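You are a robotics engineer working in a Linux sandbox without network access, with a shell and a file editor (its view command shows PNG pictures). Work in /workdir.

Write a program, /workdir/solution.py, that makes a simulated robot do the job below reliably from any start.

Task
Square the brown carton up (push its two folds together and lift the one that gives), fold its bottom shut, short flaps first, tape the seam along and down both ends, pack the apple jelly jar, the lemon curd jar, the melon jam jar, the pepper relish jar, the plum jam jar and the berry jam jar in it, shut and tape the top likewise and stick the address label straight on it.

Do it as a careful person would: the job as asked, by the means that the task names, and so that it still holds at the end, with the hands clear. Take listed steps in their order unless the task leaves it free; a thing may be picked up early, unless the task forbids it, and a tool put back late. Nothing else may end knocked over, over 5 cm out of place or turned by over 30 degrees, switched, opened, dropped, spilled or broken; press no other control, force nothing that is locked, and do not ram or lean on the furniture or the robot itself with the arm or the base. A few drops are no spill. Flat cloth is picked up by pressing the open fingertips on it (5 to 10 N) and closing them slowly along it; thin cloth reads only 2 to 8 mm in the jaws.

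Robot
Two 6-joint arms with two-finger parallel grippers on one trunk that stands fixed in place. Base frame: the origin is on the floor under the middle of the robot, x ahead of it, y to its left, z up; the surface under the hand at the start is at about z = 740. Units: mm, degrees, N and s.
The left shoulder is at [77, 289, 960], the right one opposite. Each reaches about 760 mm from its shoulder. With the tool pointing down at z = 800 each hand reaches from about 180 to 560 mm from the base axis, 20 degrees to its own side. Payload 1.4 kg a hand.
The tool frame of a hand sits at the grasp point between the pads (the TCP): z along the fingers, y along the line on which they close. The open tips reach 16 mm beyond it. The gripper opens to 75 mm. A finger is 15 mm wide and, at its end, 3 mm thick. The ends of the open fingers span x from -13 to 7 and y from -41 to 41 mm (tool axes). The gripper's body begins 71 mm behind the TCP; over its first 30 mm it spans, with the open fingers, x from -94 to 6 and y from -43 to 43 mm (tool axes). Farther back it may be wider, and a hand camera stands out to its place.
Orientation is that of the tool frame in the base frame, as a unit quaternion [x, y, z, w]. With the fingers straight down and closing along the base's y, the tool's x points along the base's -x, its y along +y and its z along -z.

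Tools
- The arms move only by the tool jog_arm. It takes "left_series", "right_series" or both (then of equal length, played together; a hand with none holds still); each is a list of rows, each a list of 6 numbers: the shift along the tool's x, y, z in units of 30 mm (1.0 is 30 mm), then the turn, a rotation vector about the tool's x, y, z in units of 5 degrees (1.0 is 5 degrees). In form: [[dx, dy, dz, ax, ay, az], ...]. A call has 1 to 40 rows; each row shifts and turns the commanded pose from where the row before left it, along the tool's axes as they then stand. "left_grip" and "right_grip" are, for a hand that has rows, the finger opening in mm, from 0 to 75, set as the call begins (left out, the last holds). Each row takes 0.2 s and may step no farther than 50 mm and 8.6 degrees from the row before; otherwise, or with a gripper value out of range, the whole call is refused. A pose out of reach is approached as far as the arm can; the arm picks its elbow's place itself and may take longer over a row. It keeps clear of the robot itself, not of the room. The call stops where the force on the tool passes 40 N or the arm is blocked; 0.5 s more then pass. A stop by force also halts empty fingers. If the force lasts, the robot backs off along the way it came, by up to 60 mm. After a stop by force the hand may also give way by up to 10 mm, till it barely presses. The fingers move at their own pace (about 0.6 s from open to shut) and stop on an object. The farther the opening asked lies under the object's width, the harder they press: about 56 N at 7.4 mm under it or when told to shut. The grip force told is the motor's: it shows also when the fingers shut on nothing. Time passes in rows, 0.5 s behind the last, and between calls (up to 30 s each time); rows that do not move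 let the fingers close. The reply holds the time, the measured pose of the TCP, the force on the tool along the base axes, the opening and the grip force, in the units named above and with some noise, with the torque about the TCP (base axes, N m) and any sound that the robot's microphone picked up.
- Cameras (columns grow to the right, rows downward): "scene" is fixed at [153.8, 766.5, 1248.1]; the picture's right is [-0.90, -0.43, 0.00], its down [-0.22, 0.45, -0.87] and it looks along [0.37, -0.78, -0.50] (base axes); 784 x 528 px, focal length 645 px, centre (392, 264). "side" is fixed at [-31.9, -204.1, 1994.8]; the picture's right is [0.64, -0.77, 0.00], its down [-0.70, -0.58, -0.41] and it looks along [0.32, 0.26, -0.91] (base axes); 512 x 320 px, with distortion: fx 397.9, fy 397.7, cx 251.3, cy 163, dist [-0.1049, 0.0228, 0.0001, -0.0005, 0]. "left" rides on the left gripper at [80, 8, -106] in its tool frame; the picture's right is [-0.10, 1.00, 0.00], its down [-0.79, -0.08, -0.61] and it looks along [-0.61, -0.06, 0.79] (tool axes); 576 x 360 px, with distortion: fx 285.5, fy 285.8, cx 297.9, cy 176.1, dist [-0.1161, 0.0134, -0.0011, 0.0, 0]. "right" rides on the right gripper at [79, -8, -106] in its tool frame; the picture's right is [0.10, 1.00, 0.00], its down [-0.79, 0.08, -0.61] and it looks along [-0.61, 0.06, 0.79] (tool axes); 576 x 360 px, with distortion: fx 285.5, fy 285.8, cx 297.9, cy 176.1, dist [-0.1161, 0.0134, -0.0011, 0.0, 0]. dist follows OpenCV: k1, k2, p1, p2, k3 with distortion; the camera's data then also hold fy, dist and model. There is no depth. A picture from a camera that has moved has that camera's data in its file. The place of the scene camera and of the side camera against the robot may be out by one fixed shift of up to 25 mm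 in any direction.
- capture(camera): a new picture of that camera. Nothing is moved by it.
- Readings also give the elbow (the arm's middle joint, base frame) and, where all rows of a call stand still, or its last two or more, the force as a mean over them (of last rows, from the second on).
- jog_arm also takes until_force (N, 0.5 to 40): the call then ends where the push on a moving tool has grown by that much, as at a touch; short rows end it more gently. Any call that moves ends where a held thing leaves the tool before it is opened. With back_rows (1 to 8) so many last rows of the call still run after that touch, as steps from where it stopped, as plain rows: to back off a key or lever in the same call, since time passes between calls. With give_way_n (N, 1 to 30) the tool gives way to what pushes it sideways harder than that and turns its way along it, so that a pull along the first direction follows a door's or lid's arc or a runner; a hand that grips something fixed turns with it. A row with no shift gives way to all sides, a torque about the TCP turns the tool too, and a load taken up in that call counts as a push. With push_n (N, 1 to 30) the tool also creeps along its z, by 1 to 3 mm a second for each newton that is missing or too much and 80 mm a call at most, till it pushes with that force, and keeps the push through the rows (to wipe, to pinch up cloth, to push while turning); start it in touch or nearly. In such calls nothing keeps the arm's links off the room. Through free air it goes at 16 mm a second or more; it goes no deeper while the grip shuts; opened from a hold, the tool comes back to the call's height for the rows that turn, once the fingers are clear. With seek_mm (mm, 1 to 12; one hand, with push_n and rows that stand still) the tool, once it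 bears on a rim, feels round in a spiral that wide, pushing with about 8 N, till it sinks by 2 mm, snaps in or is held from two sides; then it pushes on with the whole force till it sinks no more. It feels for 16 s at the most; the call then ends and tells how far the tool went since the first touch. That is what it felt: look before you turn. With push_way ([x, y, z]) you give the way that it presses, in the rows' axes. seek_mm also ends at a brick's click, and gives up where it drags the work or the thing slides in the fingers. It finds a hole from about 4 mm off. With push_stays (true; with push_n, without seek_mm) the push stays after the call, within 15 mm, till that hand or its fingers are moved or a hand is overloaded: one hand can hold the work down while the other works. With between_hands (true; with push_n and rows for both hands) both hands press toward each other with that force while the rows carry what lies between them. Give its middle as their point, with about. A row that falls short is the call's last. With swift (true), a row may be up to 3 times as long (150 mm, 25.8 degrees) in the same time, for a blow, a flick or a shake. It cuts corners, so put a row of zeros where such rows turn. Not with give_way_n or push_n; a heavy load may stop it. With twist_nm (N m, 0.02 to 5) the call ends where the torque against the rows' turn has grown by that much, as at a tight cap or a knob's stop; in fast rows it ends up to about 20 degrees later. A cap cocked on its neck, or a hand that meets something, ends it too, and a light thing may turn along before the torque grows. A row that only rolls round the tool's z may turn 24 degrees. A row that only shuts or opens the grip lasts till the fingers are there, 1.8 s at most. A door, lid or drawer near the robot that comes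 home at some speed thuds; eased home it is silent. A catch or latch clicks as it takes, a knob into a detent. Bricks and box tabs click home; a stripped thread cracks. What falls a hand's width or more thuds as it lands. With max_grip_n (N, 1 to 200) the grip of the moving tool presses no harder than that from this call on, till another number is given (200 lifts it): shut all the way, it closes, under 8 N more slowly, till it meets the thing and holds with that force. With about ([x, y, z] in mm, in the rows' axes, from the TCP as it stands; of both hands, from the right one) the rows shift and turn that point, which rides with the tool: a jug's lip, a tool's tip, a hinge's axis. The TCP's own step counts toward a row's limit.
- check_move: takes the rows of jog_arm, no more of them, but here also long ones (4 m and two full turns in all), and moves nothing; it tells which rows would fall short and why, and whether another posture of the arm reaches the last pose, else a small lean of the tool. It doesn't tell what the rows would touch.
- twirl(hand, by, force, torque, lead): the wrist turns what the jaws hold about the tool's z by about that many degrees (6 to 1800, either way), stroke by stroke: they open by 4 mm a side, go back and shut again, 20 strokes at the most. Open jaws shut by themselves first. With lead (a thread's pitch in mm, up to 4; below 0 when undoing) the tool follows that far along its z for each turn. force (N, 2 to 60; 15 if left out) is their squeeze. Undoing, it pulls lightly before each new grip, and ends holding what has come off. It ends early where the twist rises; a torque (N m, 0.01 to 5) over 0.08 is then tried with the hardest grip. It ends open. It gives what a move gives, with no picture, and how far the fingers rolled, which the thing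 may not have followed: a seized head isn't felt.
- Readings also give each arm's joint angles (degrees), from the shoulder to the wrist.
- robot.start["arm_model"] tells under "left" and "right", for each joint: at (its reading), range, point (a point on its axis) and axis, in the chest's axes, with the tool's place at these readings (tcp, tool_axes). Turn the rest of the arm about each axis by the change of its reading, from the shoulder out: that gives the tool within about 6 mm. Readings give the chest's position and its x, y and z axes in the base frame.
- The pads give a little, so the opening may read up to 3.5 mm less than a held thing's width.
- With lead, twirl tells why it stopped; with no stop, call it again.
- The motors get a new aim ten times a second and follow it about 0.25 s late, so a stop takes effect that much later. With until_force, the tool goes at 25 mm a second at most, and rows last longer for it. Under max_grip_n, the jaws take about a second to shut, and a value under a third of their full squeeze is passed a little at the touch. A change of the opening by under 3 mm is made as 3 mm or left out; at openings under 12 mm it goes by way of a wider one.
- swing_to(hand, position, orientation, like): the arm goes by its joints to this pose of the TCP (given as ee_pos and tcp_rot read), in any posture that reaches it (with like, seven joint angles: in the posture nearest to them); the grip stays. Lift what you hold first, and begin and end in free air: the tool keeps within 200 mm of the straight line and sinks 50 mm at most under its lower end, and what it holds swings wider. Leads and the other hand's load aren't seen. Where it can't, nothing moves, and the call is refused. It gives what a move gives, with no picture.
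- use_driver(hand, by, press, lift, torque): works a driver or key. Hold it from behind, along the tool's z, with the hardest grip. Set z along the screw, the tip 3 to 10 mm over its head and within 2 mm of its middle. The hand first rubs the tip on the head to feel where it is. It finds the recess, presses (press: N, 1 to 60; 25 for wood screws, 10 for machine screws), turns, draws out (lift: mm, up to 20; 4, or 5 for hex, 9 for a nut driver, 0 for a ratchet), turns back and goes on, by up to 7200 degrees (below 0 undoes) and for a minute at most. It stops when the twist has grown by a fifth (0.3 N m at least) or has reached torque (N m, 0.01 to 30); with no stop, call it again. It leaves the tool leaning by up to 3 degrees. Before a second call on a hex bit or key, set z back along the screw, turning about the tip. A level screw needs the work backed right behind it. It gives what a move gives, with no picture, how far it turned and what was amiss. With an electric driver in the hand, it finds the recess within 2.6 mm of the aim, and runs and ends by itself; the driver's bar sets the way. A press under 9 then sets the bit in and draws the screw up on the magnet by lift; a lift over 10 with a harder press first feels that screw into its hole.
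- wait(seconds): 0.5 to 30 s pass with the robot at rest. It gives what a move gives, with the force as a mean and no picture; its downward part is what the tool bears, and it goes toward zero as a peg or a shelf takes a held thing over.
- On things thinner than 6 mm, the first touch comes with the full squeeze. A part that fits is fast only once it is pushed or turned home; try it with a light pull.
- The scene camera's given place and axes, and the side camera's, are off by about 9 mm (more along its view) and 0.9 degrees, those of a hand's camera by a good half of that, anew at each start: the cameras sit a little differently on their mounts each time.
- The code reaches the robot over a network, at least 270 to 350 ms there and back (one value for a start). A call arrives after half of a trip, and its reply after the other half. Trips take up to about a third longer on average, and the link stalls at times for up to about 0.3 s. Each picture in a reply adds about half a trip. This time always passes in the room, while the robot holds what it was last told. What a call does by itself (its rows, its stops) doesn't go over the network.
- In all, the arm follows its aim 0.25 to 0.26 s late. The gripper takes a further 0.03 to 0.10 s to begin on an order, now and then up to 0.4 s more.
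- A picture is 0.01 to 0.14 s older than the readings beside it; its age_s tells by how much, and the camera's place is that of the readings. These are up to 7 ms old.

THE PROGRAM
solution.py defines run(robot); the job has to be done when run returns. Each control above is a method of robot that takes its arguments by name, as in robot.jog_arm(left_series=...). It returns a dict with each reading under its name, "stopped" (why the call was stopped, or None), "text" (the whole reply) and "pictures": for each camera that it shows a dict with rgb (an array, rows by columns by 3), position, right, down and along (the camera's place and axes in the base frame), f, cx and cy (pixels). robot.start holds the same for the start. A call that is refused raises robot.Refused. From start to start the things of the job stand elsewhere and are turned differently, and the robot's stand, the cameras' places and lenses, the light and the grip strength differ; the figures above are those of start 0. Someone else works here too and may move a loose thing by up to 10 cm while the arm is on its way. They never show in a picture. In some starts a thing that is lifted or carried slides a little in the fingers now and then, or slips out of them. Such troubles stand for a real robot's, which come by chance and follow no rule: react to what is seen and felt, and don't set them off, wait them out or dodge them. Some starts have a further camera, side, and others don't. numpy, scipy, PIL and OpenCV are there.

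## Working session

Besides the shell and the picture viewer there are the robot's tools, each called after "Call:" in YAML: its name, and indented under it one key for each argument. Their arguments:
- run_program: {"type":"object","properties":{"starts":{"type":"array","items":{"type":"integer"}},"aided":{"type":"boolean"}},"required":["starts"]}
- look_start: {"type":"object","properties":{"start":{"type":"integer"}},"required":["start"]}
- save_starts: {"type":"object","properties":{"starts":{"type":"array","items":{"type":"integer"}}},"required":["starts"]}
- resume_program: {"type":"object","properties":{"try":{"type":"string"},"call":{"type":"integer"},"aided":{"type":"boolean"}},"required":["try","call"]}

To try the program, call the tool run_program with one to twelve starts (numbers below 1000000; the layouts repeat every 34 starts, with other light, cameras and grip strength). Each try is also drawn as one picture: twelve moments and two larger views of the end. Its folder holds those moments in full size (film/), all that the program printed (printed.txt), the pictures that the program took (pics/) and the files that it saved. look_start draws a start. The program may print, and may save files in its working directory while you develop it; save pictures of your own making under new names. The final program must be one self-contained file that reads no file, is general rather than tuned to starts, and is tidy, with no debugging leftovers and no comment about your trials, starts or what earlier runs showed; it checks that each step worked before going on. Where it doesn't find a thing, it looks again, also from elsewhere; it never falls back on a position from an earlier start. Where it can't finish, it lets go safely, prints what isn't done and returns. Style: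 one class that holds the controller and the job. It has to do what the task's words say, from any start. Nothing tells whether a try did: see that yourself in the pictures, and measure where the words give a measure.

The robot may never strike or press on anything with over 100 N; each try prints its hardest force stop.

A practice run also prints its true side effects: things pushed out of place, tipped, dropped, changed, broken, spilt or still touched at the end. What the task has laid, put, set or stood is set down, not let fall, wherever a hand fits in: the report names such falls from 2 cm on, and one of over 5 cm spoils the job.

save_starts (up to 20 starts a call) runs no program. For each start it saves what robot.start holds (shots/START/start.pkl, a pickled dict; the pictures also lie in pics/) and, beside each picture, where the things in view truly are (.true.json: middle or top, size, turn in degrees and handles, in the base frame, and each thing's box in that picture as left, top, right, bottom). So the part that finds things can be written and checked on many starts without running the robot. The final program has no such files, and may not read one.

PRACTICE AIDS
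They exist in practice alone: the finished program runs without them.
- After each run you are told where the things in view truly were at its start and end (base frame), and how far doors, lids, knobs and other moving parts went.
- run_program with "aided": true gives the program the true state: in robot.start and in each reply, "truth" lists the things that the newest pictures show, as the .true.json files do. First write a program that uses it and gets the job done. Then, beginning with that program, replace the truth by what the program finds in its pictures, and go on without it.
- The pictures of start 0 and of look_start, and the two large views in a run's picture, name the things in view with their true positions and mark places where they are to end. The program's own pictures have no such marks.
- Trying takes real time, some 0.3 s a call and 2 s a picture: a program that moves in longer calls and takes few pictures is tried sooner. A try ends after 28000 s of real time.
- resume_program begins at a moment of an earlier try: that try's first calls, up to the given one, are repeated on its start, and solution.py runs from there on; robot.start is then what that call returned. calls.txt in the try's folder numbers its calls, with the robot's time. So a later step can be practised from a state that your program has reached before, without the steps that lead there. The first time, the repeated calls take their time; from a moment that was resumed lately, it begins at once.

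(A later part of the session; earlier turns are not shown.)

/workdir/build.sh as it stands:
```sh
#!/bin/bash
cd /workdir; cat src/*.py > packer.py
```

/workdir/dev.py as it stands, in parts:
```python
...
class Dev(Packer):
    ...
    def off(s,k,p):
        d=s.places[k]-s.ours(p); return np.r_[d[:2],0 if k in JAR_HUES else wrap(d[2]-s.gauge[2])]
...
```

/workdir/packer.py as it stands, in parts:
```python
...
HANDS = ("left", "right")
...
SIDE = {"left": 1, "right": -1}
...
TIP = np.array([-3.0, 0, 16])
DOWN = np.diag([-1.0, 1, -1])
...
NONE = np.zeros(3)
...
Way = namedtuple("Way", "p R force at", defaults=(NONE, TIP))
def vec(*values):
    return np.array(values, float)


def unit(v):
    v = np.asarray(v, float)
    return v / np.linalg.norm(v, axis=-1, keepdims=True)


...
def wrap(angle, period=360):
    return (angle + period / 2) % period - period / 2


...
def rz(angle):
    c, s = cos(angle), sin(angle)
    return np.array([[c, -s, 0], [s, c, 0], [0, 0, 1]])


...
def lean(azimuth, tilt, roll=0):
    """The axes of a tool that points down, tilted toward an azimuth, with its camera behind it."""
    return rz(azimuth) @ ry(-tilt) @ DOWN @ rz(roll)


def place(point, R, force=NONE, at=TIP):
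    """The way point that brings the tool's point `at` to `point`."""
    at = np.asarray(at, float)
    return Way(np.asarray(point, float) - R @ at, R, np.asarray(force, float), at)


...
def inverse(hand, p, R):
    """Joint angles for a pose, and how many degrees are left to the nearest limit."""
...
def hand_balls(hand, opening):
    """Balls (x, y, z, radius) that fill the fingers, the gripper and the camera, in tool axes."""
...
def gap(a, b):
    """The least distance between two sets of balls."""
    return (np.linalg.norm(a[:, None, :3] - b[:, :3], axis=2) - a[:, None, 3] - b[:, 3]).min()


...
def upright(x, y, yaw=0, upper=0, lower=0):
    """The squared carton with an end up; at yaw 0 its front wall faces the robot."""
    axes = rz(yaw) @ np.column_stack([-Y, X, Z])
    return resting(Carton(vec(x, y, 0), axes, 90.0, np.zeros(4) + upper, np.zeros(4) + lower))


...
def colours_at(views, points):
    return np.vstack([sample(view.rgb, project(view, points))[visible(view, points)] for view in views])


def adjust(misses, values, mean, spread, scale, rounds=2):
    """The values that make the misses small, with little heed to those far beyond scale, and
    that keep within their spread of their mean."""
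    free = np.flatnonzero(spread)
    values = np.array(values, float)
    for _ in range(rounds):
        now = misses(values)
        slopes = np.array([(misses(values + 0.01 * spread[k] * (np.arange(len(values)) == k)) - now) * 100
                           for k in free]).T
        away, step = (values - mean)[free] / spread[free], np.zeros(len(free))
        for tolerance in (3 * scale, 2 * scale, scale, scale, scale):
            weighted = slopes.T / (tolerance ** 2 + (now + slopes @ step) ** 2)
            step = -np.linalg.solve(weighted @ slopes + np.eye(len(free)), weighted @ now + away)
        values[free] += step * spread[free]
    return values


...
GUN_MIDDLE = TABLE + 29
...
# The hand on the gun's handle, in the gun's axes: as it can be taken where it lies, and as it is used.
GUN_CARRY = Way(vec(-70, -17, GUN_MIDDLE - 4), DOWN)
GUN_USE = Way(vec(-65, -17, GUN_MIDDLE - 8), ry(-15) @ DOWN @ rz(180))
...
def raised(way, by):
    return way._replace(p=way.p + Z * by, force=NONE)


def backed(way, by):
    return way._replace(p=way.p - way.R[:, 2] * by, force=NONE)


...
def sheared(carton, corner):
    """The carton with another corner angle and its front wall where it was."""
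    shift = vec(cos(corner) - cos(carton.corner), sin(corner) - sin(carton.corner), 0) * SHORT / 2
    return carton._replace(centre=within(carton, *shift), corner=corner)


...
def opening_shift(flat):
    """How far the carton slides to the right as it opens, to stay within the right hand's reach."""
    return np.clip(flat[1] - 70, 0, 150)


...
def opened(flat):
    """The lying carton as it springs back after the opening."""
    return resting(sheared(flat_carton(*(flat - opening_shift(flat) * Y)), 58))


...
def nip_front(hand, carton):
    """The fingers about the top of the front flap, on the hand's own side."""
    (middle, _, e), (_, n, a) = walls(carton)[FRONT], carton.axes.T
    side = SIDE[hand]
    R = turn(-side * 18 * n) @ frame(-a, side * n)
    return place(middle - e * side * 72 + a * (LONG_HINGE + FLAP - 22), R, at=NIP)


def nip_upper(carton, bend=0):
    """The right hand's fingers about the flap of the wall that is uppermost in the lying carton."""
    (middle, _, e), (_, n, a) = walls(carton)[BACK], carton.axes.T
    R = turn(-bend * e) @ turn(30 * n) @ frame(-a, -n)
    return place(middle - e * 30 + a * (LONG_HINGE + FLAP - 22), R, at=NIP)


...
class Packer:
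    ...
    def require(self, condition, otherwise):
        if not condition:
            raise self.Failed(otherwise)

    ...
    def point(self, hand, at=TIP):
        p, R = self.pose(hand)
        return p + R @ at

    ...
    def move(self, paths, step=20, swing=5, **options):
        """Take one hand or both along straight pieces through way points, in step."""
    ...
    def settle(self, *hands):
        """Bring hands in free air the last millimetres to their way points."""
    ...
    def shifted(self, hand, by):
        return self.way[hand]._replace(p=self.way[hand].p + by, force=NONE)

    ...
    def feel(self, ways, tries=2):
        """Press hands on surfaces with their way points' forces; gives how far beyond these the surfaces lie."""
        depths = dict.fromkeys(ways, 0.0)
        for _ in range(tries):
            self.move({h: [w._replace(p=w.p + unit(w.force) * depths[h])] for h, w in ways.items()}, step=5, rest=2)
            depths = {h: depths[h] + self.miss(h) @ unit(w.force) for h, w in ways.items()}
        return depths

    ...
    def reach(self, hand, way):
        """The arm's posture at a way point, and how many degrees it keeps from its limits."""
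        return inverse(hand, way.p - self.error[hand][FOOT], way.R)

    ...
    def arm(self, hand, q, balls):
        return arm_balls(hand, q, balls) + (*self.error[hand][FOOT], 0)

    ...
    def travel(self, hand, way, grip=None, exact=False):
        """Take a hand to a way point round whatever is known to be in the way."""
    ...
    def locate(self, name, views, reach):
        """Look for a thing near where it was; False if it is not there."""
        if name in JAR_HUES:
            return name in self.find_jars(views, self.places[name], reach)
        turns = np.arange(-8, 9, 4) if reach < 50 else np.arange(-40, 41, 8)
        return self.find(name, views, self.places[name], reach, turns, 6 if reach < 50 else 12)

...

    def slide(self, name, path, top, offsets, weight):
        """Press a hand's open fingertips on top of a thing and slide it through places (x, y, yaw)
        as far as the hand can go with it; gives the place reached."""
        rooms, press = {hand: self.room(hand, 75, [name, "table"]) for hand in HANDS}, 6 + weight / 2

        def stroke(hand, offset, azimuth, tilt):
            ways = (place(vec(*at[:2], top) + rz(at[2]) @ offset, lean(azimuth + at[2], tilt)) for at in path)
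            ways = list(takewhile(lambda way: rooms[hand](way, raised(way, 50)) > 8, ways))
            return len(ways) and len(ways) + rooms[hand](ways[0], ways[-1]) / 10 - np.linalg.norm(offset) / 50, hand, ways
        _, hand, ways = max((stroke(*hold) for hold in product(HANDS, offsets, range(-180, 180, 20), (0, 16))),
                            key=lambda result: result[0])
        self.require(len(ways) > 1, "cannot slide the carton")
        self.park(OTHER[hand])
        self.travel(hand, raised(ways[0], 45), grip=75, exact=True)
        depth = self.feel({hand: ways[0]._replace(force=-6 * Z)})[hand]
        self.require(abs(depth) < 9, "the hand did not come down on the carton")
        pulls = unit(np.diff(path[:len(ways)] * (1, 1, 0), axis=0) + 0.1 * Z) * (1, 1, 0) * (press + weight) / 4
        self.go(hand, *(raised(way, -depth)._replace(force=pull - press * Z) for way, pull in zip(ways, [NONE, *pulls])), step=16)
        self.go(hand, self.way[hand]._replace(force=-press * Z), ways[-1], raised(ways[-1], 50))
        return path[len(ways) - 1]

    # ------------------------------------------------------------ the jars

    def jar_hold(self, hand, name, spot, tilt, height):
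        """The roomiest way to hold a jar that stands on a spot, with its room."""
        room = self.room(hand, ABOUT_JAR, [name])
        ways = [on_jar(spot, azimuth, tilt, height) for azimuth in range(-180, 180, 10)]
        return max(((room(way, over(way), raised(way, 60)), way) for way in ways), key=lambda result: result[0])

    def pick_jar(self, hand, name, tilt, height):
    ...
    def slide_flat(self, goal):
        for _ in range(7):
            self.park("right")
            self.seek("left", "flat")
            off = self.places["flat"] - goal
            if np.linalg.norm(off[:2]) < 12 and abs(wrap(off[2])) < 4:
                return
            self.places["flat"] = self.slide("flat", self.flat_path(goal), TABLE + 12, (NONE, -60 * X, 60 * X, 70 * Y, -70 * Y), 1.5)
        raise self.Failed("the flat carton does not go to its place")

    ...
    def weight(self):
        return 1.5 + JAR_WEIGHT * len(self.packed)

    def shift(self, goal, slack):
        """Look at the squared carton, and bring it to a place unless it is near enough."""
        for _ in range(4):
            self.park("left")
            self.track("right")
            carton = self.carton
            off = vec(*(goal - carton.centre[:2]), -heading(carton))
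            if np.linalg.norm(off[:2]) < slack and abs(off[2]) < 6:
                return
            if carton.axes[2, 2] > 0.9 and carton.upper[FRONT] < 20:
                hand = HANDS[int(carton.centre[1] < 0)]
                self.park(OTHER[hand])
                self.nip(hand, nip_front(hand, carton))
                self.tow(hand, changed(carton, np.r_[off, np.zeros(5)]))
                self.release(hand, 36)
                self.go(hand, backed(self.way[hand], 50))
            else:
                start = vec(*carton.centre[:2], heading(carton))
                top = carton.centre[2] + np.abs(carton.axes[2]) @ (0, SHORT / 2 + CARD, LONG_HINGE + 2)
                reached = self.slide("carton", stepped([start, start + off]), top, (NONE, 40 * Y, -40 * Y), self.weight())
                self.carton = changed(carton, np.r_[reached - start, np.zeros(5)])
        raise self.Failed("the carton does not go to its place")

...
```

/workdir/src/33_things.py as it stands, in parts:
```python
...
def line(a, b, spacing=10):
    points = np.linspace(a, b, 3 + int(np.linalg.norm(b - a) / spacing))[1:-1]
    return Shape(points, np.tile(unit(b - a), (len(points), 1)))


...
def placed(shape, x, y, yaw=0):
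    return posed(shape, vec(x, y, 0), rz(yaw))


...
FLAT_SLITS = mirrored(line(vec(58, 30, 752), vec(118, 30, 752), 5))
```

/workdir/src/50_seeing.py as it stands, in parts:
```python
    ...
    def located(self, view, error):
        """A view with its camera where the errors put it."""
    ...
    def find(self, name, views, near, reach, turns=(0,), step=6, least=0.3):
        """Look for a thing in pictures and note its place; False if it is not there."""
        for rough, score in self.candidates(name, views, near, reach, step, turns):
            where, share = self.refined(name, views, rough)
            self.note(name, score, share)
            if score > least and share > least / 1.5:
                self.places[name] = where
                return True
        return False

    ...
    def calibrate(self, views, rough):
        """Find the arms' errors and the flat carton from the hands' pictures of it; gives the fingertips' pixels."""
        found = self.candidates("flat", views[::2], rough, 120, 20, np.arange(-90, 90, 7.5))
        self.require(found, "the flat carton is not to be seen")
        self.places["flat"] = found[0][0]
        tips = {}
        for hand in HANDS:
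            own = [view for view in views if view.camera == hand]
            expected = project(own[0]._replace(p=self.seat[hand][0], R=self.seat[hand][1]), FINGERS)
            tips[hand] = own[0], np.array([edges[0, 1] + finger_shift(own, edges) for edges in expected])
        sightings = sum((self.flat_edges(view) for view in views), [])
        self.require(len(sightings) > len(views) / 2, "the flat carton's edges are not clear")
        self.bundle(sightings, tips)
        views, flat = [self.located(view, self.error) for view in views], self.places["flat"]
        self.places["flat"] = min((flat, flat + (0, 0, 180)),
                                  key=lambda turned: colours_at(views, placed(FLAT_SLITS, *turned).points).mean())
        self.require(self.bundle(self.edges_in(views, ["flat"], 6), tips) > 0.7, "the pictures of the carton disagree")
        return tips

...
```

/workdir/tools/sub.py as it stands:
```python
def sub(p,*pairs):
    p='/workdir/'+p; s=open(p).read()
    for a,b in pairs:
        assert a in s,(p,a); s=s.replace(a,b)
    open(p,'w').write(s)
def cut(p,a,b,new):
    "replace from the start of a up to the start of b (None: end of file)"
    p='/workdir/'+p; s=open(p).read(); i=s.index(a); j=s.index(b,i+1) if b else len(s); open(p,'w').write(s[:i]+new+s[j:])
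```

Call:
run_program:
  starts: [0,3,27]
  aided: true

```text
start 0: the program ran to its end; ended at 668 s after 242 calls; force stops 0; side effects: none; picture: runs/084_start0/film.png
truly, at the start (base frame, mm): brown carton middle [380.0, 230.0, 742.0], turned -90.0 degrees; apple jelly jar middle [265.0, -85.0, 761.0], turned -99.0 degrees; brown carton inside top [335.0, 230.0, 818.0], turned -90.0 degrees; lemon curd jar middle [234.0, -181.0, 761.0], turned -174.0 degrees; melon jam jar middle [347.0, -85.0, 761.0], turned -81.0 degrees; pepper relish jar middle [356.0, -225.0, 761.0], turned -9.0 degrees; plum jam jar middle [450.0, -66.0, 761.0], turned -143.0 degrees; berry jam jar middle [552.0, 11.0, 761.0], turned 52.0 degrees; address label middle [550.0, -160.0, 815.0], turned -90.0 degrees; brown carton back bottom flap middle [291.0, 80.0, 751.0], turned to 0.0 degrees (shut 90.0, open 0.0); brown carton back wall middle [380.0, 80.0, 751.0], turned to 178.0 degrees (shut 90.0, open 0.0); brown carton right bottom flap middle [295.0, 50.0, 744.0], turned to -0.0 degrees (shut 90.0, open 0.0); brown carton right wall middle [380.0, 50.0, 744.0], turned to 2.0 degrees (shut 90.0, open 0.0); brown carton front bottom flap middle [291.0, 230.0, 742.0], turned to 0.0 degrees (shut 90.0, open 0.0); brown carton back top flap middle [469.0, 80.0, 751.0], turned to 0.0 degrees (shut 90.0, open 0.0); brown carton left bottom flap middle [295.0, 260.0, 748.0], turned to 0.0 degrees (shut 90.0, open 0.0)
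truly, at the end (base frame, mm): brown carton middle [483.0, 146.0, 742.0], turned -89.0 degrees; apple jelly jar middle [366.0, -499.0, 761.0], turned 151.0 degrees; brown carton inside top [439.0, 146.0, 818.0], turned -89.0 degrees; lemon curd jar middle [443.0, -419.0, 761.0], turned 96.0 degrees; melon jam jar middle [363.0, -413.0, 761.0], turned -131.0 degrees; pepper relish jar middle [286.0, -572.0, 761.0], turned -38.0 degrees; plum jam jar middle [279.0, -496.0, 761.0], turned 86.0 degrees; berry jam jar middle [281.0, -402.0, 761.0], turned 62.0 degrees; address label middle [550.0, -160.0, 815.0], turned -90.0 degrees; brown carton back wall middle [485.0, 36.0, 847.0], turned to 137.6 degrees (shut 90.0, open 0.0); brown carton back bottom flap middle [396.0, 34.0, 847.0], turned to 0.3 degrees (shut 90.0, open 0.0); brown carton back top flap middle [574.0, 37.0, 847.0], turned to 0.0 degrees (shut 90.0, open 0.0); brown carton right wall middle [486.0, -15.0, 793.0], turned to 42.4 degrees (shut 90.0, open 0.0); brown carton right bottom flap middle [401.0, -17.0, 793.0], turned to 0.0 degrees (shut 90.0, open 0.0); brown carton left wall middle [482.0, 197.0, 796.0], turned to 42.4 degrees (shut 90.0, open 0.0); brown carton left bottom flap middle [397.0, 196.0, 796.0], turned to 0.4 degrees (shut 90.0, open 0.0)
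truly, parts that move: brown carton back bottom flap turns from 90 (shut) to 0 (open) degrees: 0 at the start, 0 to 0.3 on the way, 0.3 at the end; brown carton back wall turns from 90 (shut) to 0 (open) degrees: 178 at the start, 76.2 to 178 on the way, 137.6 at the end; brown carton right bottom flap turns from 90 (shut) to 0 (open) degrees: -0 at the start, -0 to -0 on the way, 0 at the end; brown carton right wall turns from 90 (shut) to 0 (open) degrees: 2 at the start, 2 to 103.8 on the way, 42.4 at the end; brown carton front bottom flap turns from 90 (shut) to 0 (open) degrees: 0 at the start, -0.1 to 0.1 on the way, 0 at the end; brown carton back top flap turns from 90 (shut) to 0 (open) degrees: 0 at the start, 0 to 0 on the way, 0 at the end; brown carton left bottom flap turns from 90 (shut) to 0 (open) degrees: 0 at the start, 0 to 0.4 on the way, 0.4 at the end; brown carton right top flap turns from 90 (shut) to 0 (open) degrees: -0 at the start, -0 to -0 on the way, -0 at the end
CRASH

start 3: the program ran to its end; ended at 1129 s after 428 calls; force stops 0; side effects: none; picture: runs/084_start3/film.png
truly, at the start (base frame, mm): brown carton middle [420.0, 238.0, 742.0], turned -7.0 degrees; apple jelly jar middle [576.0, -96.0, 761.0], turned -23.0 degrees; brown carton inside top [415.0, 194.0, 818.0], turned -7.0 degrees; lemon curd jar middle [354.0, -177.0, 761.0], turned 51.0 degrees; melon jam jar middle [554.0, 24.0, 761.0], turned 117.0 degrees; pepper relish jar middle [457.0, -72.0, 761.0], turned -170.0 degrees; plum jam jar middle [640.0, 19.0, 761.0], turned -88.0 degrees; berry jam jar middle [377.0, 37.0, 761.0], turned 74.0 degrees; address label middle [664.0, -91.0, 815.0], turned -86.0 degrees; brown carton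 left bottom flap middle [381.0, 157.0, 748.0], turned to 0.0 degrees (shut 90.0, open 0.0); brown carton front bottom flap middle [410.0, 150.0, 742.0], turned to 0.0 degrees (shut 90.0, open 0.0); brown carton left wall middle [391.0, 242.0, 748.0], turned to 2.0 degrees (shut 90.0, open 0.0); brown carton left top flap middle [400.0, 326.0, 748.0], turned to 0.0 degrees (shut 90.0, open 0.0); brown carton front top flap middle [431.0, 326.0, 742.0], turned to 0.0 degrees (shut 90.0, open 0.0); brown carton back bottom flap middle [559.0, 133.0, 751.0], turned to 0.0 degrees (shut 90.0, open 0.0); brown carton back wall middle [569.0, 221.0, 751.0], turned to 178.0 degrees (shut 90.0, open 0.0)
truly, at the end (base frame, mm): brown carton middle [491.0, 153.0, 742.0], turned -90.0 degrees; apple jelly jar middle [427.0, -410.0, 761.0], turned -74.0 degrees; brown carton inside top [447.0, 153.0, 818.0], turned -90.0 degrees; lemon curd jar middle [344.0, -660.0, 761.0], turned 61.0 degrees; melon jam jar middle [344.0, -496.0, 761.0], turned 67.0 degrees; pepper relish jar middle [424.0, -496.0, 761.0], turned 112.0 degrees; plum jam jar middle [344.0, -406.0, 761.0], turned -166.0 degrees; berry jam jar middle [344.0, -578.0, 761.0], turned 69.0 degrees; address label middle [664.0, -91.0, 815.0], turned -86.0 degrees; brown carton back wall middle [491.0, 46.0, 850.0], turned to 135.7 degrees (shut 90.0, open 0.0); brown carton back bottom flap middle [402.0, 46.0, 850.0], turned to 0.1 degrees (shut 90.0, open 0.0); brown carton back top flap middle [580.0, 46.0, 850.0], turned to -0.0 degrees (shut 90.0, open 0.0); brown carton right wall middle [491.0, -7.0, 795.0], turned to 44.3 degrees (shut 90.0, open 0.0); brown carton right bottom flap middle [407.0, -7.0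, 795.0], turned to 0.0 degrees (shut 90.0, open 0.0); brown carton left wall middle [491.0, 206.0, 797.0], turned to 44.3 degrees (shut 90.0, open 0.0); brown carton left bottom flap middle [406.0, 206.0, 797.0], turned to 0.0 degrees (shut 90.0, open 0.0)
truly, parts that move: brown carton left bottom flap turns from 90 (shut) to 0 (open) degrees: 0 at the start, 0 to 0 on the way, 0 at the end; brown carton front bottom flap turns from 90 (shut) to 0 (open) degrees: 0 at the start, 0 to 0.1 on the way, 0.1 at the end; brown carton left wall turns from 90 (shut) to 0 (open) degrees: 2 at the start, 2 to 103.3 on the way, 44.3 at the end; brown carton left top flap turns from 90 (shut) to 0 (open) degrees: 0 at the start, 0 to 0 on the way, 0 at the end; brown carton front top flap turns from 90 (shut) to 0 (open) degrees: 0 at the start, 0 to 0.1 on the way, 0 at the end; brown carton back bottom flap turns from 90 (shut) to 0 (open) degrees: 0 at the start, 0 to 0.1 on the way, 0.1 at the end; brown carton back wall turns from 90 (shut) to 0 (open) degrees: 178 at the start, 76.7 to 178 on the way, 135.7 at the end; brown carton back top flap turns from 90 (shut) to 0 (open) degrees: 0 at the start, -0.1 to 0 on the way, -0 at the end
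CRASH

start 27: the program ran to its end; ended at 1069 s after 423 calls; force stops 0; side effects: none; picture: runs/084_start27/film.png
truly, at the start (base frame, mm): brown carton middle [450.0, 104.0, 742.0], turned 88.0 degrees; apple jelly jar middle [413.0, -56.0, 761.0], turned 150.0 degrees; brown carton inside top [494.0, 102.0, 818.0], turned 88.0 degrees; lemon curd jar middle [355.0, -156.0, 761.0], turned 151.0 degrees; melon jam jar middle [596.0, -39.0, 761.0], turned -21.0 degrees; pepper relish jar middle [462.0, -175.0, 761.0], turned -93.0 degrees; plum jam jar middle [500.0, -88.0, 761.0], turned 7.0 degrees; berry jam jar middle [565.0, -219.0, 761.0], turned -92.0 degrees; address label middle [646.0, -159.0, 815.0], turned -87.0 degrees; brown carton left top flap middle [364.0, 77.0, 748.0], turned to 0.0 degrees (shut 90.0, open 0.0); brown carton front top flap middle [361.0, 108.0, 742.0], turned to 0.0 degrees (shut 90.0, open 0.0); brown carton left wall middle [449.0, 74.0, 748.0], turned to 2.0 degrees (shut 90.0, open 0.0); brown carton back top flap middle [367.0, 257.0, 751.0], turned to 0.0 degrees (shut 90.0, open 0.0); brown carton right top flap middle [372.0, 287.0, 744.0], turned to -0.0 degrees (shut 90.0, open 0.0); brown carton back wall middle [456.0, 254.0, 751.0], turned to 178.0 degrees (shut 90.0, open 0.0); brown carton left bottom flap middle [533.0, 71.0, 748.0], turned to 0.0 degrees (shut 90.0, open 0.0)
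truly, at the end (base frame, mm): brown carton middle [458.0, 24.0, 742.0], turned 81.0 degrees; apple jelly jar middle [332.0, -579.0, 761.0], turned 46.0 degrees; brown carton inside top [502.0, 17.0, 818.0], turned 81.0 degrees; lemon curd jar middle [419.0, -577.0, 761.0], turned 161.0 degrees; melon jam jar middle [602.0, -39.0, 761.0], turned -22.0 degrees; pepper relish jar middle [417.0, -492.0, 761.0], turned 78.0 degrees; plum jam jar middle [415.0, -407.0, 761.0], turned 27.0 degrees; berry jam jar middle [330.0, -489.0, 761.0], turned -163.0 degrees; address label middle [646.0, -159.0, 815.0], turned -87.0 degrees; brown carton left top flap middle [369.0, 7.0, 748.0], turned to 0.0 degrees (shut 90.0, open 0.0); brown carton left wall middle [453.0, -6.0, 748.0], turned to 2.0 degrees (shut 90.0, open 0.0); red tape gun middle [488.0, 428.0, 769.0], turned 6.0 degrees
truly, parts that move: brown carton left top flap turns from 90 (shut) to 0 (open) degrees: 0 at the start, 0 to 0 on the way, 0 at the end; brown carton front top flap turns from 90 (shut) to 0 (open) degrees: 0 at the start, 0 to 0.1 on the way, 0.1 at the end; brown carton left wall turns from 90 (shut) to 0 (open) degrees: 2 at the start, 2 to 2 on the way, 2 at the end; brown carton back top flap turns from 90 (shut) to 0 (open) degrees: 0 at the start, 0 to 0 on the way, 0 at the end; brown carton right top flap turns from 90 (shut) to 0 (open) degrees: -0 at the start, -0 to -0 on the way, -0 at the end; brown carton back wall turns from 90 (shut) to 0 (open) degrees: 178 at the start, 178 to 178 on the way, 178 at the end; brown carton left bottom flap turns from 90 (shut) to 0 (open) degrees: 0 at the start, 0 to 0 on the way, 0 at the end; brown carton back bottom flap turns from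 90 (shut) to 0 (open) degrees: 0 at the start, 0 to 0.5 on the way, 0.3 at the end
Stopped: the flat carton does not go to its place. Not done: square the carton up; stand the carton up; lay the tape gun ready; fold the bottom's right flap; fold the bottom's left flap; fold the bottom's back flap; fold the bottom's front flap; tack the bottom; tape the bottom; tip the carton over; set the carton upright; pack the jars; fold the top's right flap; fold the top's left flap; fold the top's back flap; fold the top's front flap; tack the top; tape the top; put the tape gun back; make room for the label; stick the label on; draw the hands back.
```

```bash
cd /workdir; for s in 0 3 27; do echo "#### $s"; grep -v " jar 0\.\| label 0\| gun 0\| leaflet 0\| table edge 0\| flat 0" runs/084_start$s/log.txt | cut -c1-200 | awk '/== 2/{f=1} f||/TROUBLE|!!|gauge/' | head -60; done
```

```text
#### 0
gauge [-3.3  1.9  0.2] app[ 0.5 -1.3  0. ] lem[0.7 0.  0. ] mel[-0.   0.4  0. ] pep[-0.1 -0.1  0. ] plu[-0.4  0.8  0. ] ber[-1.3  0.1  0. ] gun[ 3.7 -0.8  2.8] lab[0.  0.5 0.2] fla[-1.1 -0.1  0.2]
== 2 square the carton up
   177 locate flat 36 True [374.9 155.    0.5] moved [-0.3 -1.6  0.1] err [-1.3 -1.7  0.3]
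   182 feel {'left': -5.1}
   188 locate flat 36 True [486.7 153.    2.6] moved [-3.3 -7.   2.6] err [-0.4 -3.2 -0.6]
   194 feel {'left': -5.6, 'right': -4.0}
   197 feel {'left': 4.7, 'right': 0.4}
   209 TROUBLE square the carton up the carton's fold does not give
     at ['square_up:1612']
   T trouble [491.2 153.4 747.7] yaw 3.4 tilt 0 corner 2 lb=0 lt=0 rb=0
== 2 square the carton up
   220 locate flat 36 True [478.5 161.3   3.6] moved [-8.2  8.3  1. ] err [-0.6 -0.8  0.5]
   226 feel {'left': -5.4, 'right': -3.8}
   229 feel {'left': 1.6, 'right': 2.9}
   T end [480.3  93.4 795.1] yaw 1.1 tilt 0 corner 42 bb=0 lb=0 lt=0
   cpu 6.29
MARK 3 call 237 t 657.6
== 3 stand the carton up
   E 242 track [476.3 105.1 807.6] yaw 3.6 corner 58 [0. 0. 0. 0.]
   T track [480.4  93.1 794.9] yaw 1.3 tilt 0 corner 42 bb=0 bt=0 fb=0 lb=0 rb=0
Traceback (most recent call last):
  File "/workdir/dev.py", line 126, in run
    try: (cls or Dev)(robot,state,**options).work()
         ~~~~~~~~~~~~~~~~~~~~~~~~~~~~~~~~~~~~~~~~^^
  File "/workdir/packer.py", line 1991, in work
    steps[0][1]()
    ~~~~~~~~~~~^^
  File "/workdir/dev.py", line 121, in f
    log('==',k,text); t=time.process_time(); step(); s.tell('end'); s.index=k+1; log('   cpu',time.process_time()-t); s.mark(str(k+1))
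                                             ~~~~^^
  File "/workdir/packer.py", line 1630, in stand_up
    self.track("right", *(resting(sheared(self.carton, corner)) for corner in (35, 47, 70)))
    ~~~~~~~~~~^^^^^^^^^^^^^^^^^^^^^^^^^^^^^^^^^^^^^^^^^^^^^^^^^^^^^^^^^^^^^^^^^^^^^^^^^^^^^^
  File "/workdir/dev.py", line 99, in track
    try: super().track(hand,*others)
         ~~~~~~~~~~~~~^^^^^^^^^^^^^^
  File "/workdir/packer.py", line 1416, in track
    carton, share = max((self.fitted(views, guess, reach) for guess in (self.carton, *others)),
                    ~~~^^^^^^^^^^^^^^^^^^^^^^^^^^^^^^^^^^^^^^^^^^^^^^^^^^^^^^^^^^^^^^^^^^^^^^^^
  File "/workdir/packer.py", line 1416, in <genexpr>
    carton, share = max((self.fitted(views, guess, reach) for guess in (self.carton, *others)),
                         ~~~~~~~~~~~^^^^^^^^^^^^^^^^^^^^^
  File "/workdir/packer.py", line 1405, in fitted
    change, share = fit(views, card_tone, lambda v: block_shape(carton_blocks(changed(guess, v))),
                    ~~~^^^^^^^^^^^^^^^^^^^^^^^^^^^^^^^^^^^^^^^^^^^^^^^^^^^^^^^^^^^^^^^^^^^^^^^^^^^
  File "/workdir/packer.py", line 660, in fit
    values = adjust(misses, values, mean, spread, max(reach / 10, 0.4), rounds=1)
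  File "/workdir/packer.py", line 635, in adjust
    slopes = np.array([(misses(values + 0.01 * spread[k] * (np.arange(len(values)) == k)) - now) * 100
                        ~~~~~~^^^^^^^^^^^^^^^^^^^^^^^^^^^^^^^^^^^^^^^^^^^^^^^^^^^^^^^^^^^
  File "/workdir/packer.py", line 658, in misses
    return np.concatenate([misfit(view._replace(centre=view.centre + shift), points, found) / 2
                           ~~~~~~^^^^^^^^^^^^^^^^^^^^^^^^^^^^^^^^^^^^^^^^^^^^^^^^^^^^^^^^^^
  File "/workdir/packer.py", line 607, in misfit
    return ((project(view, points[index]) - pixels) * normals).sum(1)
                           ~~~~~~^^^^^^^
#### 3
gauge [10.9 -2.1 -0.5] app[-0.   0.1  0. ] lem[ 0.3 -1.7  0. ] mel[-1.   0.3  0. ] pep[-0.1 -0.3  0. ] plu[-0.5  1.   0. ] ber[ 0.3 -0.3  0. ] gun[ 4.5 -0.5  2.2] lab[-0.2  0.5  0.1] fla[-0.1  0.3  0.
   !! 117 stopped in row 6 (right hand): the held thing left the tool; the commanded pose is now the measured one []
   117 TROUBLE move the jars aside stopped in row 6 (right hand): the held thing left the tool; the commanded pose is now the measured one
== 2 square the carton up
   230 locate flat 36 True [507.7 225.2  83.3] moved [ 0.5 -1.5  0.3] err [ 0.4 -1.2  0.8]
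   235 feel {'left': -4.1}
   241 locate flat 36 False [490. 100.   0.] moved [0. 0. 0.] err [-23.8  10.5 -36.5]
   241 locate flat 144 True [516.2  87.2  36.8] moved [ 26.2 -12.8  36.8] err [ 2.5 -2.4  0.3]
   246 feel {'left': -3.0}
   252 locate flat 36 False [490. 100.   0.] moved [0. 0. 0.] err [  1.7 -10.7 -29.5]
   252 locate flat 144 True [491.2 107.8  29.8] moved [ 1.2  7.8 29.8] err [ 2.9 -2.9  0.2]
   258 feel {'left': -3.1}
   264 locate flat 36 True [488.   93.7  11.8] moved [-2.  -6.3 11.8] err [ 2.7 -3.7  0.3]
   268 feel {'left': -2.4}
   274 locate flat 36 True [499.1  89.2  -0. ] moved [  9.1 -10.8  -0. ] err [ 2.1 -3.4 -0.5]
   278 feel {'left': -2.8}
   284 locate flat 36 True [501.8  91.    0.4] moved [11.8 -9.   0.4] err [ 4.9 -2.6 -0.1]
   290 feel {'left': -2.7}
   296 locate flat 36 True [501.6  90.6   0.5] moved [11.6 -9.4  0.5] err [ 4.6 -3.  -0.1]
   302 feel {'left': -2.8}
   304 TROUBLE square the carton up the flat carton does not go to its place
     at ['square_up:1589', 'slide_flat:1585']
   T trouble [495.1  93.9 747.1] yaw -0.8 tilt 1 corner 2 bb=0 bt=0 fb=0 ft=0 lb=0
== 2 square the carton up
   315 locate flat 36 True [499.3  91.2  -0.7] moved [ 9.3 -8.8 -0.7] err [ 3.6 -2.4 -0.2]
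   321 feel {'left': -2.9}
   327 locate flat 36 True [500.1  91.6  -0.6] moved [10.1 -8.4 -0.6] err [ 4.4 -2.  -0.1]
   333 feel {'left': -3.1}
   339 locate flat 36 True [499.9  91.   -0.6] moved [ 9.9 -9.  -0.6] err [ 4.3 -2.6 -0.1]
   345 feel {'left': -3.0}
   351 locate flat 36 True [499.9  91.7  -0.6] moved [ 9.9 -8.3 -0.6] err [ 4.2 -1.9 -0.1]
   357 feel {'left': -2.9}
   363 locate flat 36 True [500.1  91.3  -0.6] moved [10.1 -8.7 -0.6] err [ 4.4 -2.3 -0.1]
   368 feel {'left': -3.1}
   374 locate flat 36 True [500.6  91.2  -0.5] moved [10.6 -8.8 -0.5] err [ 4.9 -2.4 -0.1]
   380 feel {'left': -3.2}
   386 locate flat 36 True [500.5  91.   -0.5] moved [10.5 -9.  -0.5] err [ 4.8 -2.6 -0. ]
   392 feel {'left': -3.1}
   394 TROUBLE square the carton up the flat carton does not go to its place
     at ['square_up:1589', 'slide_flat:1585']
   T trouble [495.4  93.6 747.2] yaw -0.6 tilt 1 corner 2 bb=0 bt=0 fb=0 ft=0 lb=0
== 2 square the carton up
   405 locate flat 36 True [496.7  90.7  -0.5] moved [ 6.7 -9.3 -0.5] err [ 1.  -2.9  0. ]
   412 feel {'left': -4.2, 'right': -4.3}
   415 feel {'left': 2.5, 'right': 1.2}
   T end [502.9  97.3 796.1] yaw -0.3 tilt 0 corner 44 lb=0 lt=0 rb=0
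   cpu 6.19
MARK 3 call 423 t 1117.5
== 3 stand the carton up
   E 428 track [497.  105.2 807.6] yaw -0.5 corner 58 [0. 0. 0. 0.]
   T track [502.8  97.1 796.3] yaw -0.4 tilt 0 corner 44 bb=0 bt=0 fb=0 lb=0 rb=0
Traceback (most recent call last):
  File "/workdir/dev.py", line 126, in run
    try: (cls or Dev)(robot,state,**options).work()
         ~~~~~~~~~~~~~~~~~~~~~~~~~~~~~~~~~~~~~~~~^^
  File "/workdir/packer.py", line 1991, in work
    steps[0][1]()
    ~~~~~~~~~~~^^
  File "/workdir/dev.py", line 121, in f
    log('==',k,text); t=time.process_time(); step(); s.tell('end'); s.index=k+1; log('   cpu',time.process_time()-t); s.mark(str(k+1))
#### 27
gauge [-5.3 -1.  -0.1] app[-1.   0.1  0. ] lem[ 1.8 -1.2  0. ] mel[-0.7 -0.1  0. ] pep[-0.2 -0.4  0. ] plu[-0.3  1.1  0. ] ber[-0.1  0.7  0. ] gun[ 2.7 -1.4  1.9] lab[0.4 1.5 0.1] fla[-0.4 -0.2 -0.1]
== 2 square the carton up
   159 locate flat 36 True [447.2 177.8 177.8] moved [-0.   0.1 -0.1] err None
   163 feel {'left': -1.4}
   170 locate flat 36 False [460. 100.   0.] moved [0. 0. 0.] err None
   170 locate flat 144 True [411.9 134.6 -40.9] moved [-48.1  34.6 -40.9] err None
   176 feel {'left': -3.6}
   182 locate flat 36 True [484.   98.4  -7.6] moved [24.  -1.6 -7.6] err None
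   187 feel {'left': -3.3}
   193 locate flat 36 True [454.  105.3 -11.4] moved [ -6.    5.3 -11.4] err None
   199 feel {'left': -4.4}
   205 locate flat 36 True [465.3 101.5  -9.1] moved [ 5.3  1.5 -9.1] err None
   211 feel {'left': -4.3}
   217 locate flat 36 True [465.  101.4  -8.6] moved [ 5.   1.4 -8.6] err None
   223 feel {'left': -4.2}
   229 locate flat 36 True [464.6 101.4  -8.5] moved [ 4.6  1.4 -8.5] err None
   235 feel {'left': -3.9}
   237 TROUBLE square the carton up the flat carton does not go to its place
     at ['square_up:1589', 'slide_flat:1585']
   T trouble [464.6  96.1 746.3] yaw 169.5 tilt 0 corner 2 bb=0 bt=0 fb=0 ft=0 rt=0
== 2 square the carton up
   248 locate flat 36 True [466.5  99.3  -9.9] moved [ 6.5 -0.7 -9.9] err None
   254 feel {'left': -4.1}
   260 locate flat 36 True [463.6 101.4  -7.8] moved [ 3.6  1.4 -7.8] err None
   266 feel {'left': -3.8}
   272 locate flat 36 True [460.9 101.8  -9. ] moved [ 0.9  1.8 -9. ] err None
   278 feel {'left': -3.9}
   284 locate flat 36 True [460.9 101.6  -9. ] moved [ 0.9  1.6 -9. ] err None
   290 feel {'left': -3.9}
   296 locate flat 36 True [462.5 102.   -9. ] moved [ 2.5  2.  -9. ] err None
   302 feel {'left': -3.8}
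   308 locate flat 36 True [461.3 102.2  -9. ] moved [ 1.3  2.2 -9. ] err None
   312 feel {'left': -4.0}
   318 locate flat 36 True [461.9 101.5  -9.1] moved [ 1.9  1.5 -9.1] err None
   324 feel {'left': -3.9}
   326 TROUBLE square the carton up the flat carton does not go to its place
     at ['square_up:1589', 'slide_flat:1585']
   T trouble [463.9  96.9 746.3] yaw 170.8 tilt 0 corner 2 bb=0 bt=0 fb=0 ft=0 rt=0
== 2 square the carton up
   337 locate flat 36 True [466.7  98.9  -9.2] moved [ 6.7 -1.1 -9.2] err None
   343 feel {'left': -4.0}
   349 locate flat 36 True [464.1 101.4  -7.5] moved [ 4.1  1.4 -7.5] err None
   355 feel {'left': -4.0}
   361 locate flat 36 True [461.7 101.9  -8.6] moved [ 1.7  1.9 -8.6] err None
   366 feel {'left': -4.2}
   372 locate flat 36 True [460.4 101.9  -8.8] moved [ 0.4  1.9 -8.8] err None
   378 feel {'left': -4.3}
   384 locate flat 36 True [464.  102.4  -6.9] moved [ 4.   2.4 -6.9] err None
   390 feel {'left': -4.0}
   396 locate flat 36 True [464.1 102.3  -7. ] moved [ 4.1  2.3 -7. ] err None
   402 feel {'left': -4.3}
   408 locate flat 36 True [464.3 102.5  -7. ] moved [ 4.3  2.5 -7. ] err None
   414 feel {'left': -3.9}
   416 TROUBLE square the carton up the flat carton does not go to its place
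     at ['square_up:1589', 'slide_flat:1585']
   T trouble [464.4  97.1 746.3] yaw 171.0 tilt 0 corner 2 bb=0 bt=0 fb=0 ft=0 rt=0
```

```bash
cd /workdir; python - <<'EOF'
import sys; sys.path.insert(0,'tools')
from sub import *
sub('src/33_things.py',("3 + int(np.linalg.norm(b - a) / spacing))","3 + int(np.linalg.norm(b - a) / spacing + 0.01))"))
cut('src/60_jars.py','    def slide(','    # ------------------------------------------------------------ the jars','''    def strokes(self, hand, name, path, contact, opening):
        """Ways for fingertips to go with a point of a thing through places (x, y, yaw), each as far as
        it can, the longest first. Open fingers turn with the thing."""
        room, strokes = self.room(hand, opening, [name, "table"]), []
        for azimuth, tilt in product(range(-180, 180, 20), (0, 15, 28)):
            ways = (place(at * (1, 1, 0) + rz(at[2]) @ contact, lean(azimuth + at[2] * bool(opening), tilt)) for at in path)
            strokes.append(list(takewhile(lambda way: room(way, raised(way, 50)) > 8, ways)))
        return sorted(filter(len, strokes), key=lambda ways: -len(ways) - room(ways[0], ways[-1]) / 10)[:12]

    def slide(self, name, path, top, span, weight):
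        """Press on top of a thing and slide it along a path: with both hands, span apart, if they
        can, else with one. Gives the place reached."""
        path = np.array(list(takewhile(lambda at: abs(at[2] - path[0, 2]) < 64, path)))
        across = rz(-(path[0, 2] + path[-1, 2]) / 2) @ Y * span / 2

        def length(pair):
            def apart(ways):
                return gap(*(self.arm(h, self.reach(h, way)[0], hand_balls(h, 0)) for h, way in zip(HANDS, ways))) > 12
            return len(list(takewhile(apart, zip(*pair))))
        pair = max(product(*(self.strokes(h, name, path, Z * top + across * SIDE[h], 0) for h in HANDS)), key=length, default=())
        if length(pair) >= min(len(path), 6):
            strokes, opening = {hand: ways[:length(pair)] for hand, ways in zip(HANDS, pair)}, 0
        else:
            singles = [(hand, ways) for hand, offset in product(HANDS, (NONE, X, -X, Y, -Y))
                       for ways in self.strokes(hand, name, path, Z * top + offset * span / 4, 75)[:1]]
            self.require(singles, "cannot slide the carton")
            strokes, opening = dict([max(singles, key=lambda single: len(single[1]))]), 75
        for hand in HANDS:
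            self.travel(hand, raised(strokes[hand][0], 45) if hand in strokes else self.parking[hand], grip=opening)
        self.settle(*strokes)
        depths = self.feel({hand: ways[0]._replace(force=-5 * Z) for hand, ways in strokes.items()})
        self.require(max(map(abs, depths.values())) < 11, "the fingers did not come down on the carton")
        press, drag = (8 + weight / 2) / len(strokes), (8 + 1.5 * weight) / 4 / len(strokes)

        def dragging(hand, way, toward):
            return raised(way, -depths[hand])._replace(force=unit(toward * (1, 1, 0) + 0.5 * Z) * (drag, drag, 0) - press * Z)
        self.move({hand: [dragging(hand, b, b.p - a.p) for a, b in zip(ways[:1] + ways, ways)]
                   for hand, ways in strokes.items()}, step=16, rest=2)
        for _ in range(2):
            short = {h: (ways[-1].p + ways[-1].R @ TIP - self.point(h)) * (1, 1, 0) for h, ways in strokes.items()}
            self.move({h: [dragging(h, raised(self.shifted(h, 0.7 * by), depths[h]), by)] for h, by in short.items()}, rest=2)
        self.move({hand: [self.shifted(hand, NONE), self.shifted(hand, 50 * Z)] for hand in strokes})
        return path[min(map(len, strokes.values())) - 1]

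''')
sub('src/65_opening.py',("TABLE + 12, (NONE, -60 * X, 60 * X, 70 * Y, -70 * Y), 1.5)","TABLE + 13, 210, self.weight())"),
("        for _ in range(7):\n","        for attempt in range(9):\n"),("np.linalg.norm(off[:2]) < 12 and abs(wrap(off[2])) < 4","np.linalg.norm(off[:2]) < 10 + attempt and abs(wrap(off[2])) < 3 + attempt / 2"))
sub('src/75_turning.py',("top, (NONE, 40 * Y, -40 * Y), self.weight())","top, 160, self.weight())"))
sub('src/55_watching.py',('''        turns = np.arange(-8, 9, 4) if reach < 50 else np.arange(-40, 41, 8)
''','''        turns = np.arange(-8, 9, 4) if reach < 50 else np.arange(-88, 89, 8)
'''))
sub('src/50_seeing.py',('''                self.places[name] = where
                return True
''','''                self.places[name] = slits_to_the_left(views, where) if name == "flat" else where
                return True
'''),('''        views, flat = [self.located(view, self.error) for view in views], self.places["flat"]
        self.places["flat"] = min((flat, flat + (0, 0, 180)),
                                  key=lambda turned: colours_at(views, placed(FLAT_SLITS, *turned).points).mean())
''','''        self.places["flat"] = slits_to_the_left([self.located(view, self.error) for view in views], self.places["flat"])
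'''))
sub('src/36_vision.py',('def adjust(','''def slits_to_the_left(views, flat):
    """The flat carton's place, or that turned by half, whichever has the dark slits where they belong."""
    def lightness(turned):
        slits = placed(FLAT_SLITS, *turned).points
        shades = [colours_at(views, slits + rz(turned[2]) @ Y * by) for by in range(-4, 5)]
        return min(shade.mean() for shade in shades) / max(shade.mean() for shade in shades) if all(map(len, shades)) else 0.85
    return min((flat, flat + (0, 0, 180)), key=lightness)


def adjust('''))
sub('src/39_poses.py',("GUN_CARRY = Way(vec(-70, -17, GUN_MIDDLE - 4), DOWN)","GUN_CARRY = Way(vec(-68, -17, GUN_MIDDLE - 4), lean(0, 24))"))
EOF
./build.sh; cat runs/036_start0/solution.py | head -30; grep -n "^T" runs/036_start0/log.txt | cut -c1-160 | head -20; sed -n 1625,1665p packer.py | grep -n "backed(end"; python tools/fake.py u5 9 27 5 > tmp/a.txt & python tools/fake.py u5 3 24 6 > tmp/b.txt; wait; cat tmp/a.txt tmp/b.txt
```

```text
import sys; sys.path.insert(0,'/workdir')
from exp1 import *
N0=43
@safe
def run(robot):
    d=fresh(robot); d.robot.n=N0+3; d.see('dragged')
    c=d.T['brown carton']['centre']; opencarton(d,c[0],c[1]+105)
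    d.swing({R:place([330,-280,950],DOWN),L:place([330,380,950],DOWN)})
    d.see('lying',('scene','side')); o,F,th=tube(d.T); log(o,th); d.mark('lying'); h=R
    e,n,a=F.T; beta=30; droop=15
    P=o+150*(cos(th)*e+sin(th)*n)+75*e+a*(126-22)
    O=turn(-e*droop)@turn(Z*beta)@frame(-a,n*1.0)
    if O[:,0]@e<0: O=O@rz(180)
    at=vec(-3,0,8); log(P,margin(h,[place(P+a*50,O,at=at),place(P,O,at=at)]))
    d.swing({h:place(P+a*60+Z*70+e*40,O,at=at)},grip={h:40}); d.go(h,place(P+a*45,O,at=at),exact=True); d.go(h,place(P,O,at=at),step=8); d.see('around',('scene','right'))
    log(d.grip(h,0)); d.see('pinched'); d.holding=h
    P1=vec(460,20,740+251-22)
    for t in (.2,.4,.6,.8,1):
        d.go(h,place(P*(1-t)+P1*t+Z*(60*sin(180*t)+10*t),turn(-e*(90-droop)*t)@O,at=at),step=12); d.see(t)
    d.go(h,d.shifted(h,[0,0,-14]),step=5); d.see('down'); d.holding=None
    d.grip(h,30); d.go(h,d.shifted(h,-50*d.way[h].R[:,2])); d.see('standing',('scene','side')); log(*tube(d.T)); d.mark('standing')
1:T dragged root=[498.0, 215.0, 742.0] yaw=-89.0 tilt=0 bbf=0 bw=178 fbf=0 ftf=0 lbf=0 lw=2 rw=2
5:T 20 root=[501.0, 211.0, 742.0] yaw=-87.0 tilt=0 bw=154 lbf=0 ltf=0 lw=26 rbf=-0 rtf=-0 rw=26
6:T 35 root=[501.0, 210.0, 742.0] yaw=-87.0 tilt=0 bw=136 fbf=0 lbf=0 ltf=0 lw=44 rbf=-0 rw=44
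7:T 50 root=[496.0, 203.0, 742.0] yaw=-88.0 tilt=0 bw=120 fbf=0 lbf=0 ltf=0 lw=60 rbf=-0 rw=60
8:T 58 root=[495.0, 194.0, 745.0] yaw=-87.0 tilt=2 bw=112 fbf=0 lbf=0 ltf=0 lw=68 rbf=-0 rw=68
9:T 70 root=[498.0, 180.0, 746.0] yaw=-87.0 tilt=2 bw=105 fbf=0 lbf=0 ltf=0 lw=75 rbf=-0 rw=75
10:T 80 root=[500.0, 158.0, 748.0] yaw=-87.0 tilt=3 bw=92 fbf=0 lbf=0 ltf=0 lw=88 rbf=-0 rw=88
11:T 94 root=[498.0, 139.0, 749.0] yaw=-88.0 tilt=4 bw=77 lbf=0 ltf=0 lw=103 rbf=-0 rtf=-0 rw=103
12:T free root=[499.0, 143.0, 742.0] yaw=-89.0 tilt=0 bbf=0 bw=134 lbf=0 ltf=0 lw=46 rw=46
13:T lying root=[499.0, 143.0, 742.0] yaw=-89.0 tilt=0 bbf=0 fbf=0 lbf=0 lw=46 rbf=-0
17:T around root=[501.0, 148.0, 742.0] yaw=-91.0 tilt=0 bbf=0 btf=0 bw=134 fbf=0 lbf=0 lw=46 rbf=-0 rw=46
19:T pinched root=[499.0, 158.0, 748.0] yaw=-92.0 tilt=4 bbf=-10 btf=0 bw=142 fbf=0 lbf=0 lw=38 rbf=-0
20:T 0.2 root=[473.0, 149.0, 789.0] yaw=-92.0 tilt=23 bbf=-5 bw=142 fbf=0 lbf=0 lw=38 rbf=-0 rw=38
21:T 0.4 root=[442.0, 136.0, 820.0] yaw=-92.0 tilt=40 bbf=-4 bw=140 fbf=0 lbf=0 lw=40 rbf=-0 rw=40
22:T 0.6 root=[413.0, 123.0, 845.0] yaw=-92.0 tilt=55 bbf=-3 bw=138 fbf=0 lbf=0 lw=42 rbf=-0 rw=42
23:T 0.8 root=[385.0, 115.0, 861.0] yaw=-90.0 tilt=70 bbf=-3 bw=137 fbf=0 lbf=0 lw=43 rbf=-0 rw=43
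25:T 1 root=[357.0, 95.0, 871.0] yaw=-89.0 tilt=87 bbf=-2 bw=137 fbf=0 lbf=0 lw=43 rbf=-0 rw=43
26:T down root=[350.0, 97.0, 870.0] yaw=-89.0 tilt=92 bbf=2 bw=136 fbf=0 lbf=0 lw=44 rbf=-0 rw=44
28:T standing root=[347.0, 88.0, 866.0] yaw=-89.0 tilt=90 bbf=0 bw=134 fbf=0 lbf=0 lw=46 rbf=-0 rw=46
9
cpu 34 calls 129 rows 1224 pics 20
   move the jars aside: cpu 12 calls 77 {'reach': (-5, ['travel:1131', 'clear_table:1551'])} 
   stand the carton up: cpu 4 calls 10 {'reach': (-1, ['stand_up:1670'])} 
   lay the tape gun ready: cpu 5 calls 14 {'reach': (0, ['travel:1131', 'park:1181'])} 
27
cpu 51 calls 140 rows 1383 pics 20
5
cpu 34 calls 129 rows 1232 pics 20
   move the jars aside: cpu 13 calls 77 {'reach': (-5, ['travel:1131', 'clear_table:1551'])} 
   stand the carton up: cpu 4 calls 10 {'reach': (-6, ['stand_up:1670'])} 
   lay the tape gun ready: cpu 5 calls 14 {'reach': (-5, ['travel:1131', 'park:1181'])} 
3
cpu 48 calls 129 rows 1247 pics 19
24
cpu 33 calls 129 rows 1207 pics 20
   stand the carton up: cpu 4 calls 10 {'reach': (-17, ['stand_up:1670'])} 
   lay the tape gun ready: cpu 5 calls 14 {'reach': (-11, ['travel:1131', 'park:1181'])} 
6
cpu 45 calls 129 rows 1250 pics 19
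```

```bash
cd /workdir; python - <<'EOF'
import sys; sys.path.insert(0,'tools')
from sub import *
sub('src/39_poses.py',("opening_shift(flat) * Y)), 58))","opening_shift(flat) * Y)), 44))"))
sub('src/65_opening.py',("for corner in (35, 47, 70)))","for corner in (30, 58)))"))
EOF
./build.sh; cat > tmp/t.py <<'EOF'
import sys; sys.path.insert(0,'/workdir')
from packer import *
for x in (400,430,450):
  for y in (-20,-50,-80):
    g=sheared(upright(x,y),44)
    print(x,y,[[round(inverse('right',w.p,w.R)[1]) for w in (raised(nip_upper(g,b),10),backed(nip_upper(g,b),38),backed(nip_upper(g,b),50))] for b in (0,8,-8)], [round(inverse(h,*backed(nip_front(h,g),45)[:2])[1]) for h in HANDS])
EOF
python tmp/t.py
```

```text
400 -20 [[18, 11, 8], [5, -3, -6], [29, 24, 21]] [13, 12]
400 -50 [[17, 10, 7], [4, -4, -8], [28, 22, 19]] [12, 11]
400 -80 [[15, 8, 5], [3, -6, -10], [26, 20, 17]] [11, 10]
430 -20 [[13, 6, 3], [-3, -15, -22], [25, 21, 18]] [10, 10]
430 -50 [[12, 5, 2], [-3, -14, -24], [25, 19, 16]] [9, 10]
430 -80 [[10, 3, 0], [-4, -15, -22], [23, 17, 14]] [8, 9]
450 -20 [[9, 1, -3], [-16, -20, -26], [22, 18, 15]] [8, 8]
450 -50 [[8, 0, -4], [-12, -22, -23], [22, 16, 14]] [7, 8]
450 -80 [[7, -1, -5], [-12, -24, -25], [21, 15, 12]] [4, 7]
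```

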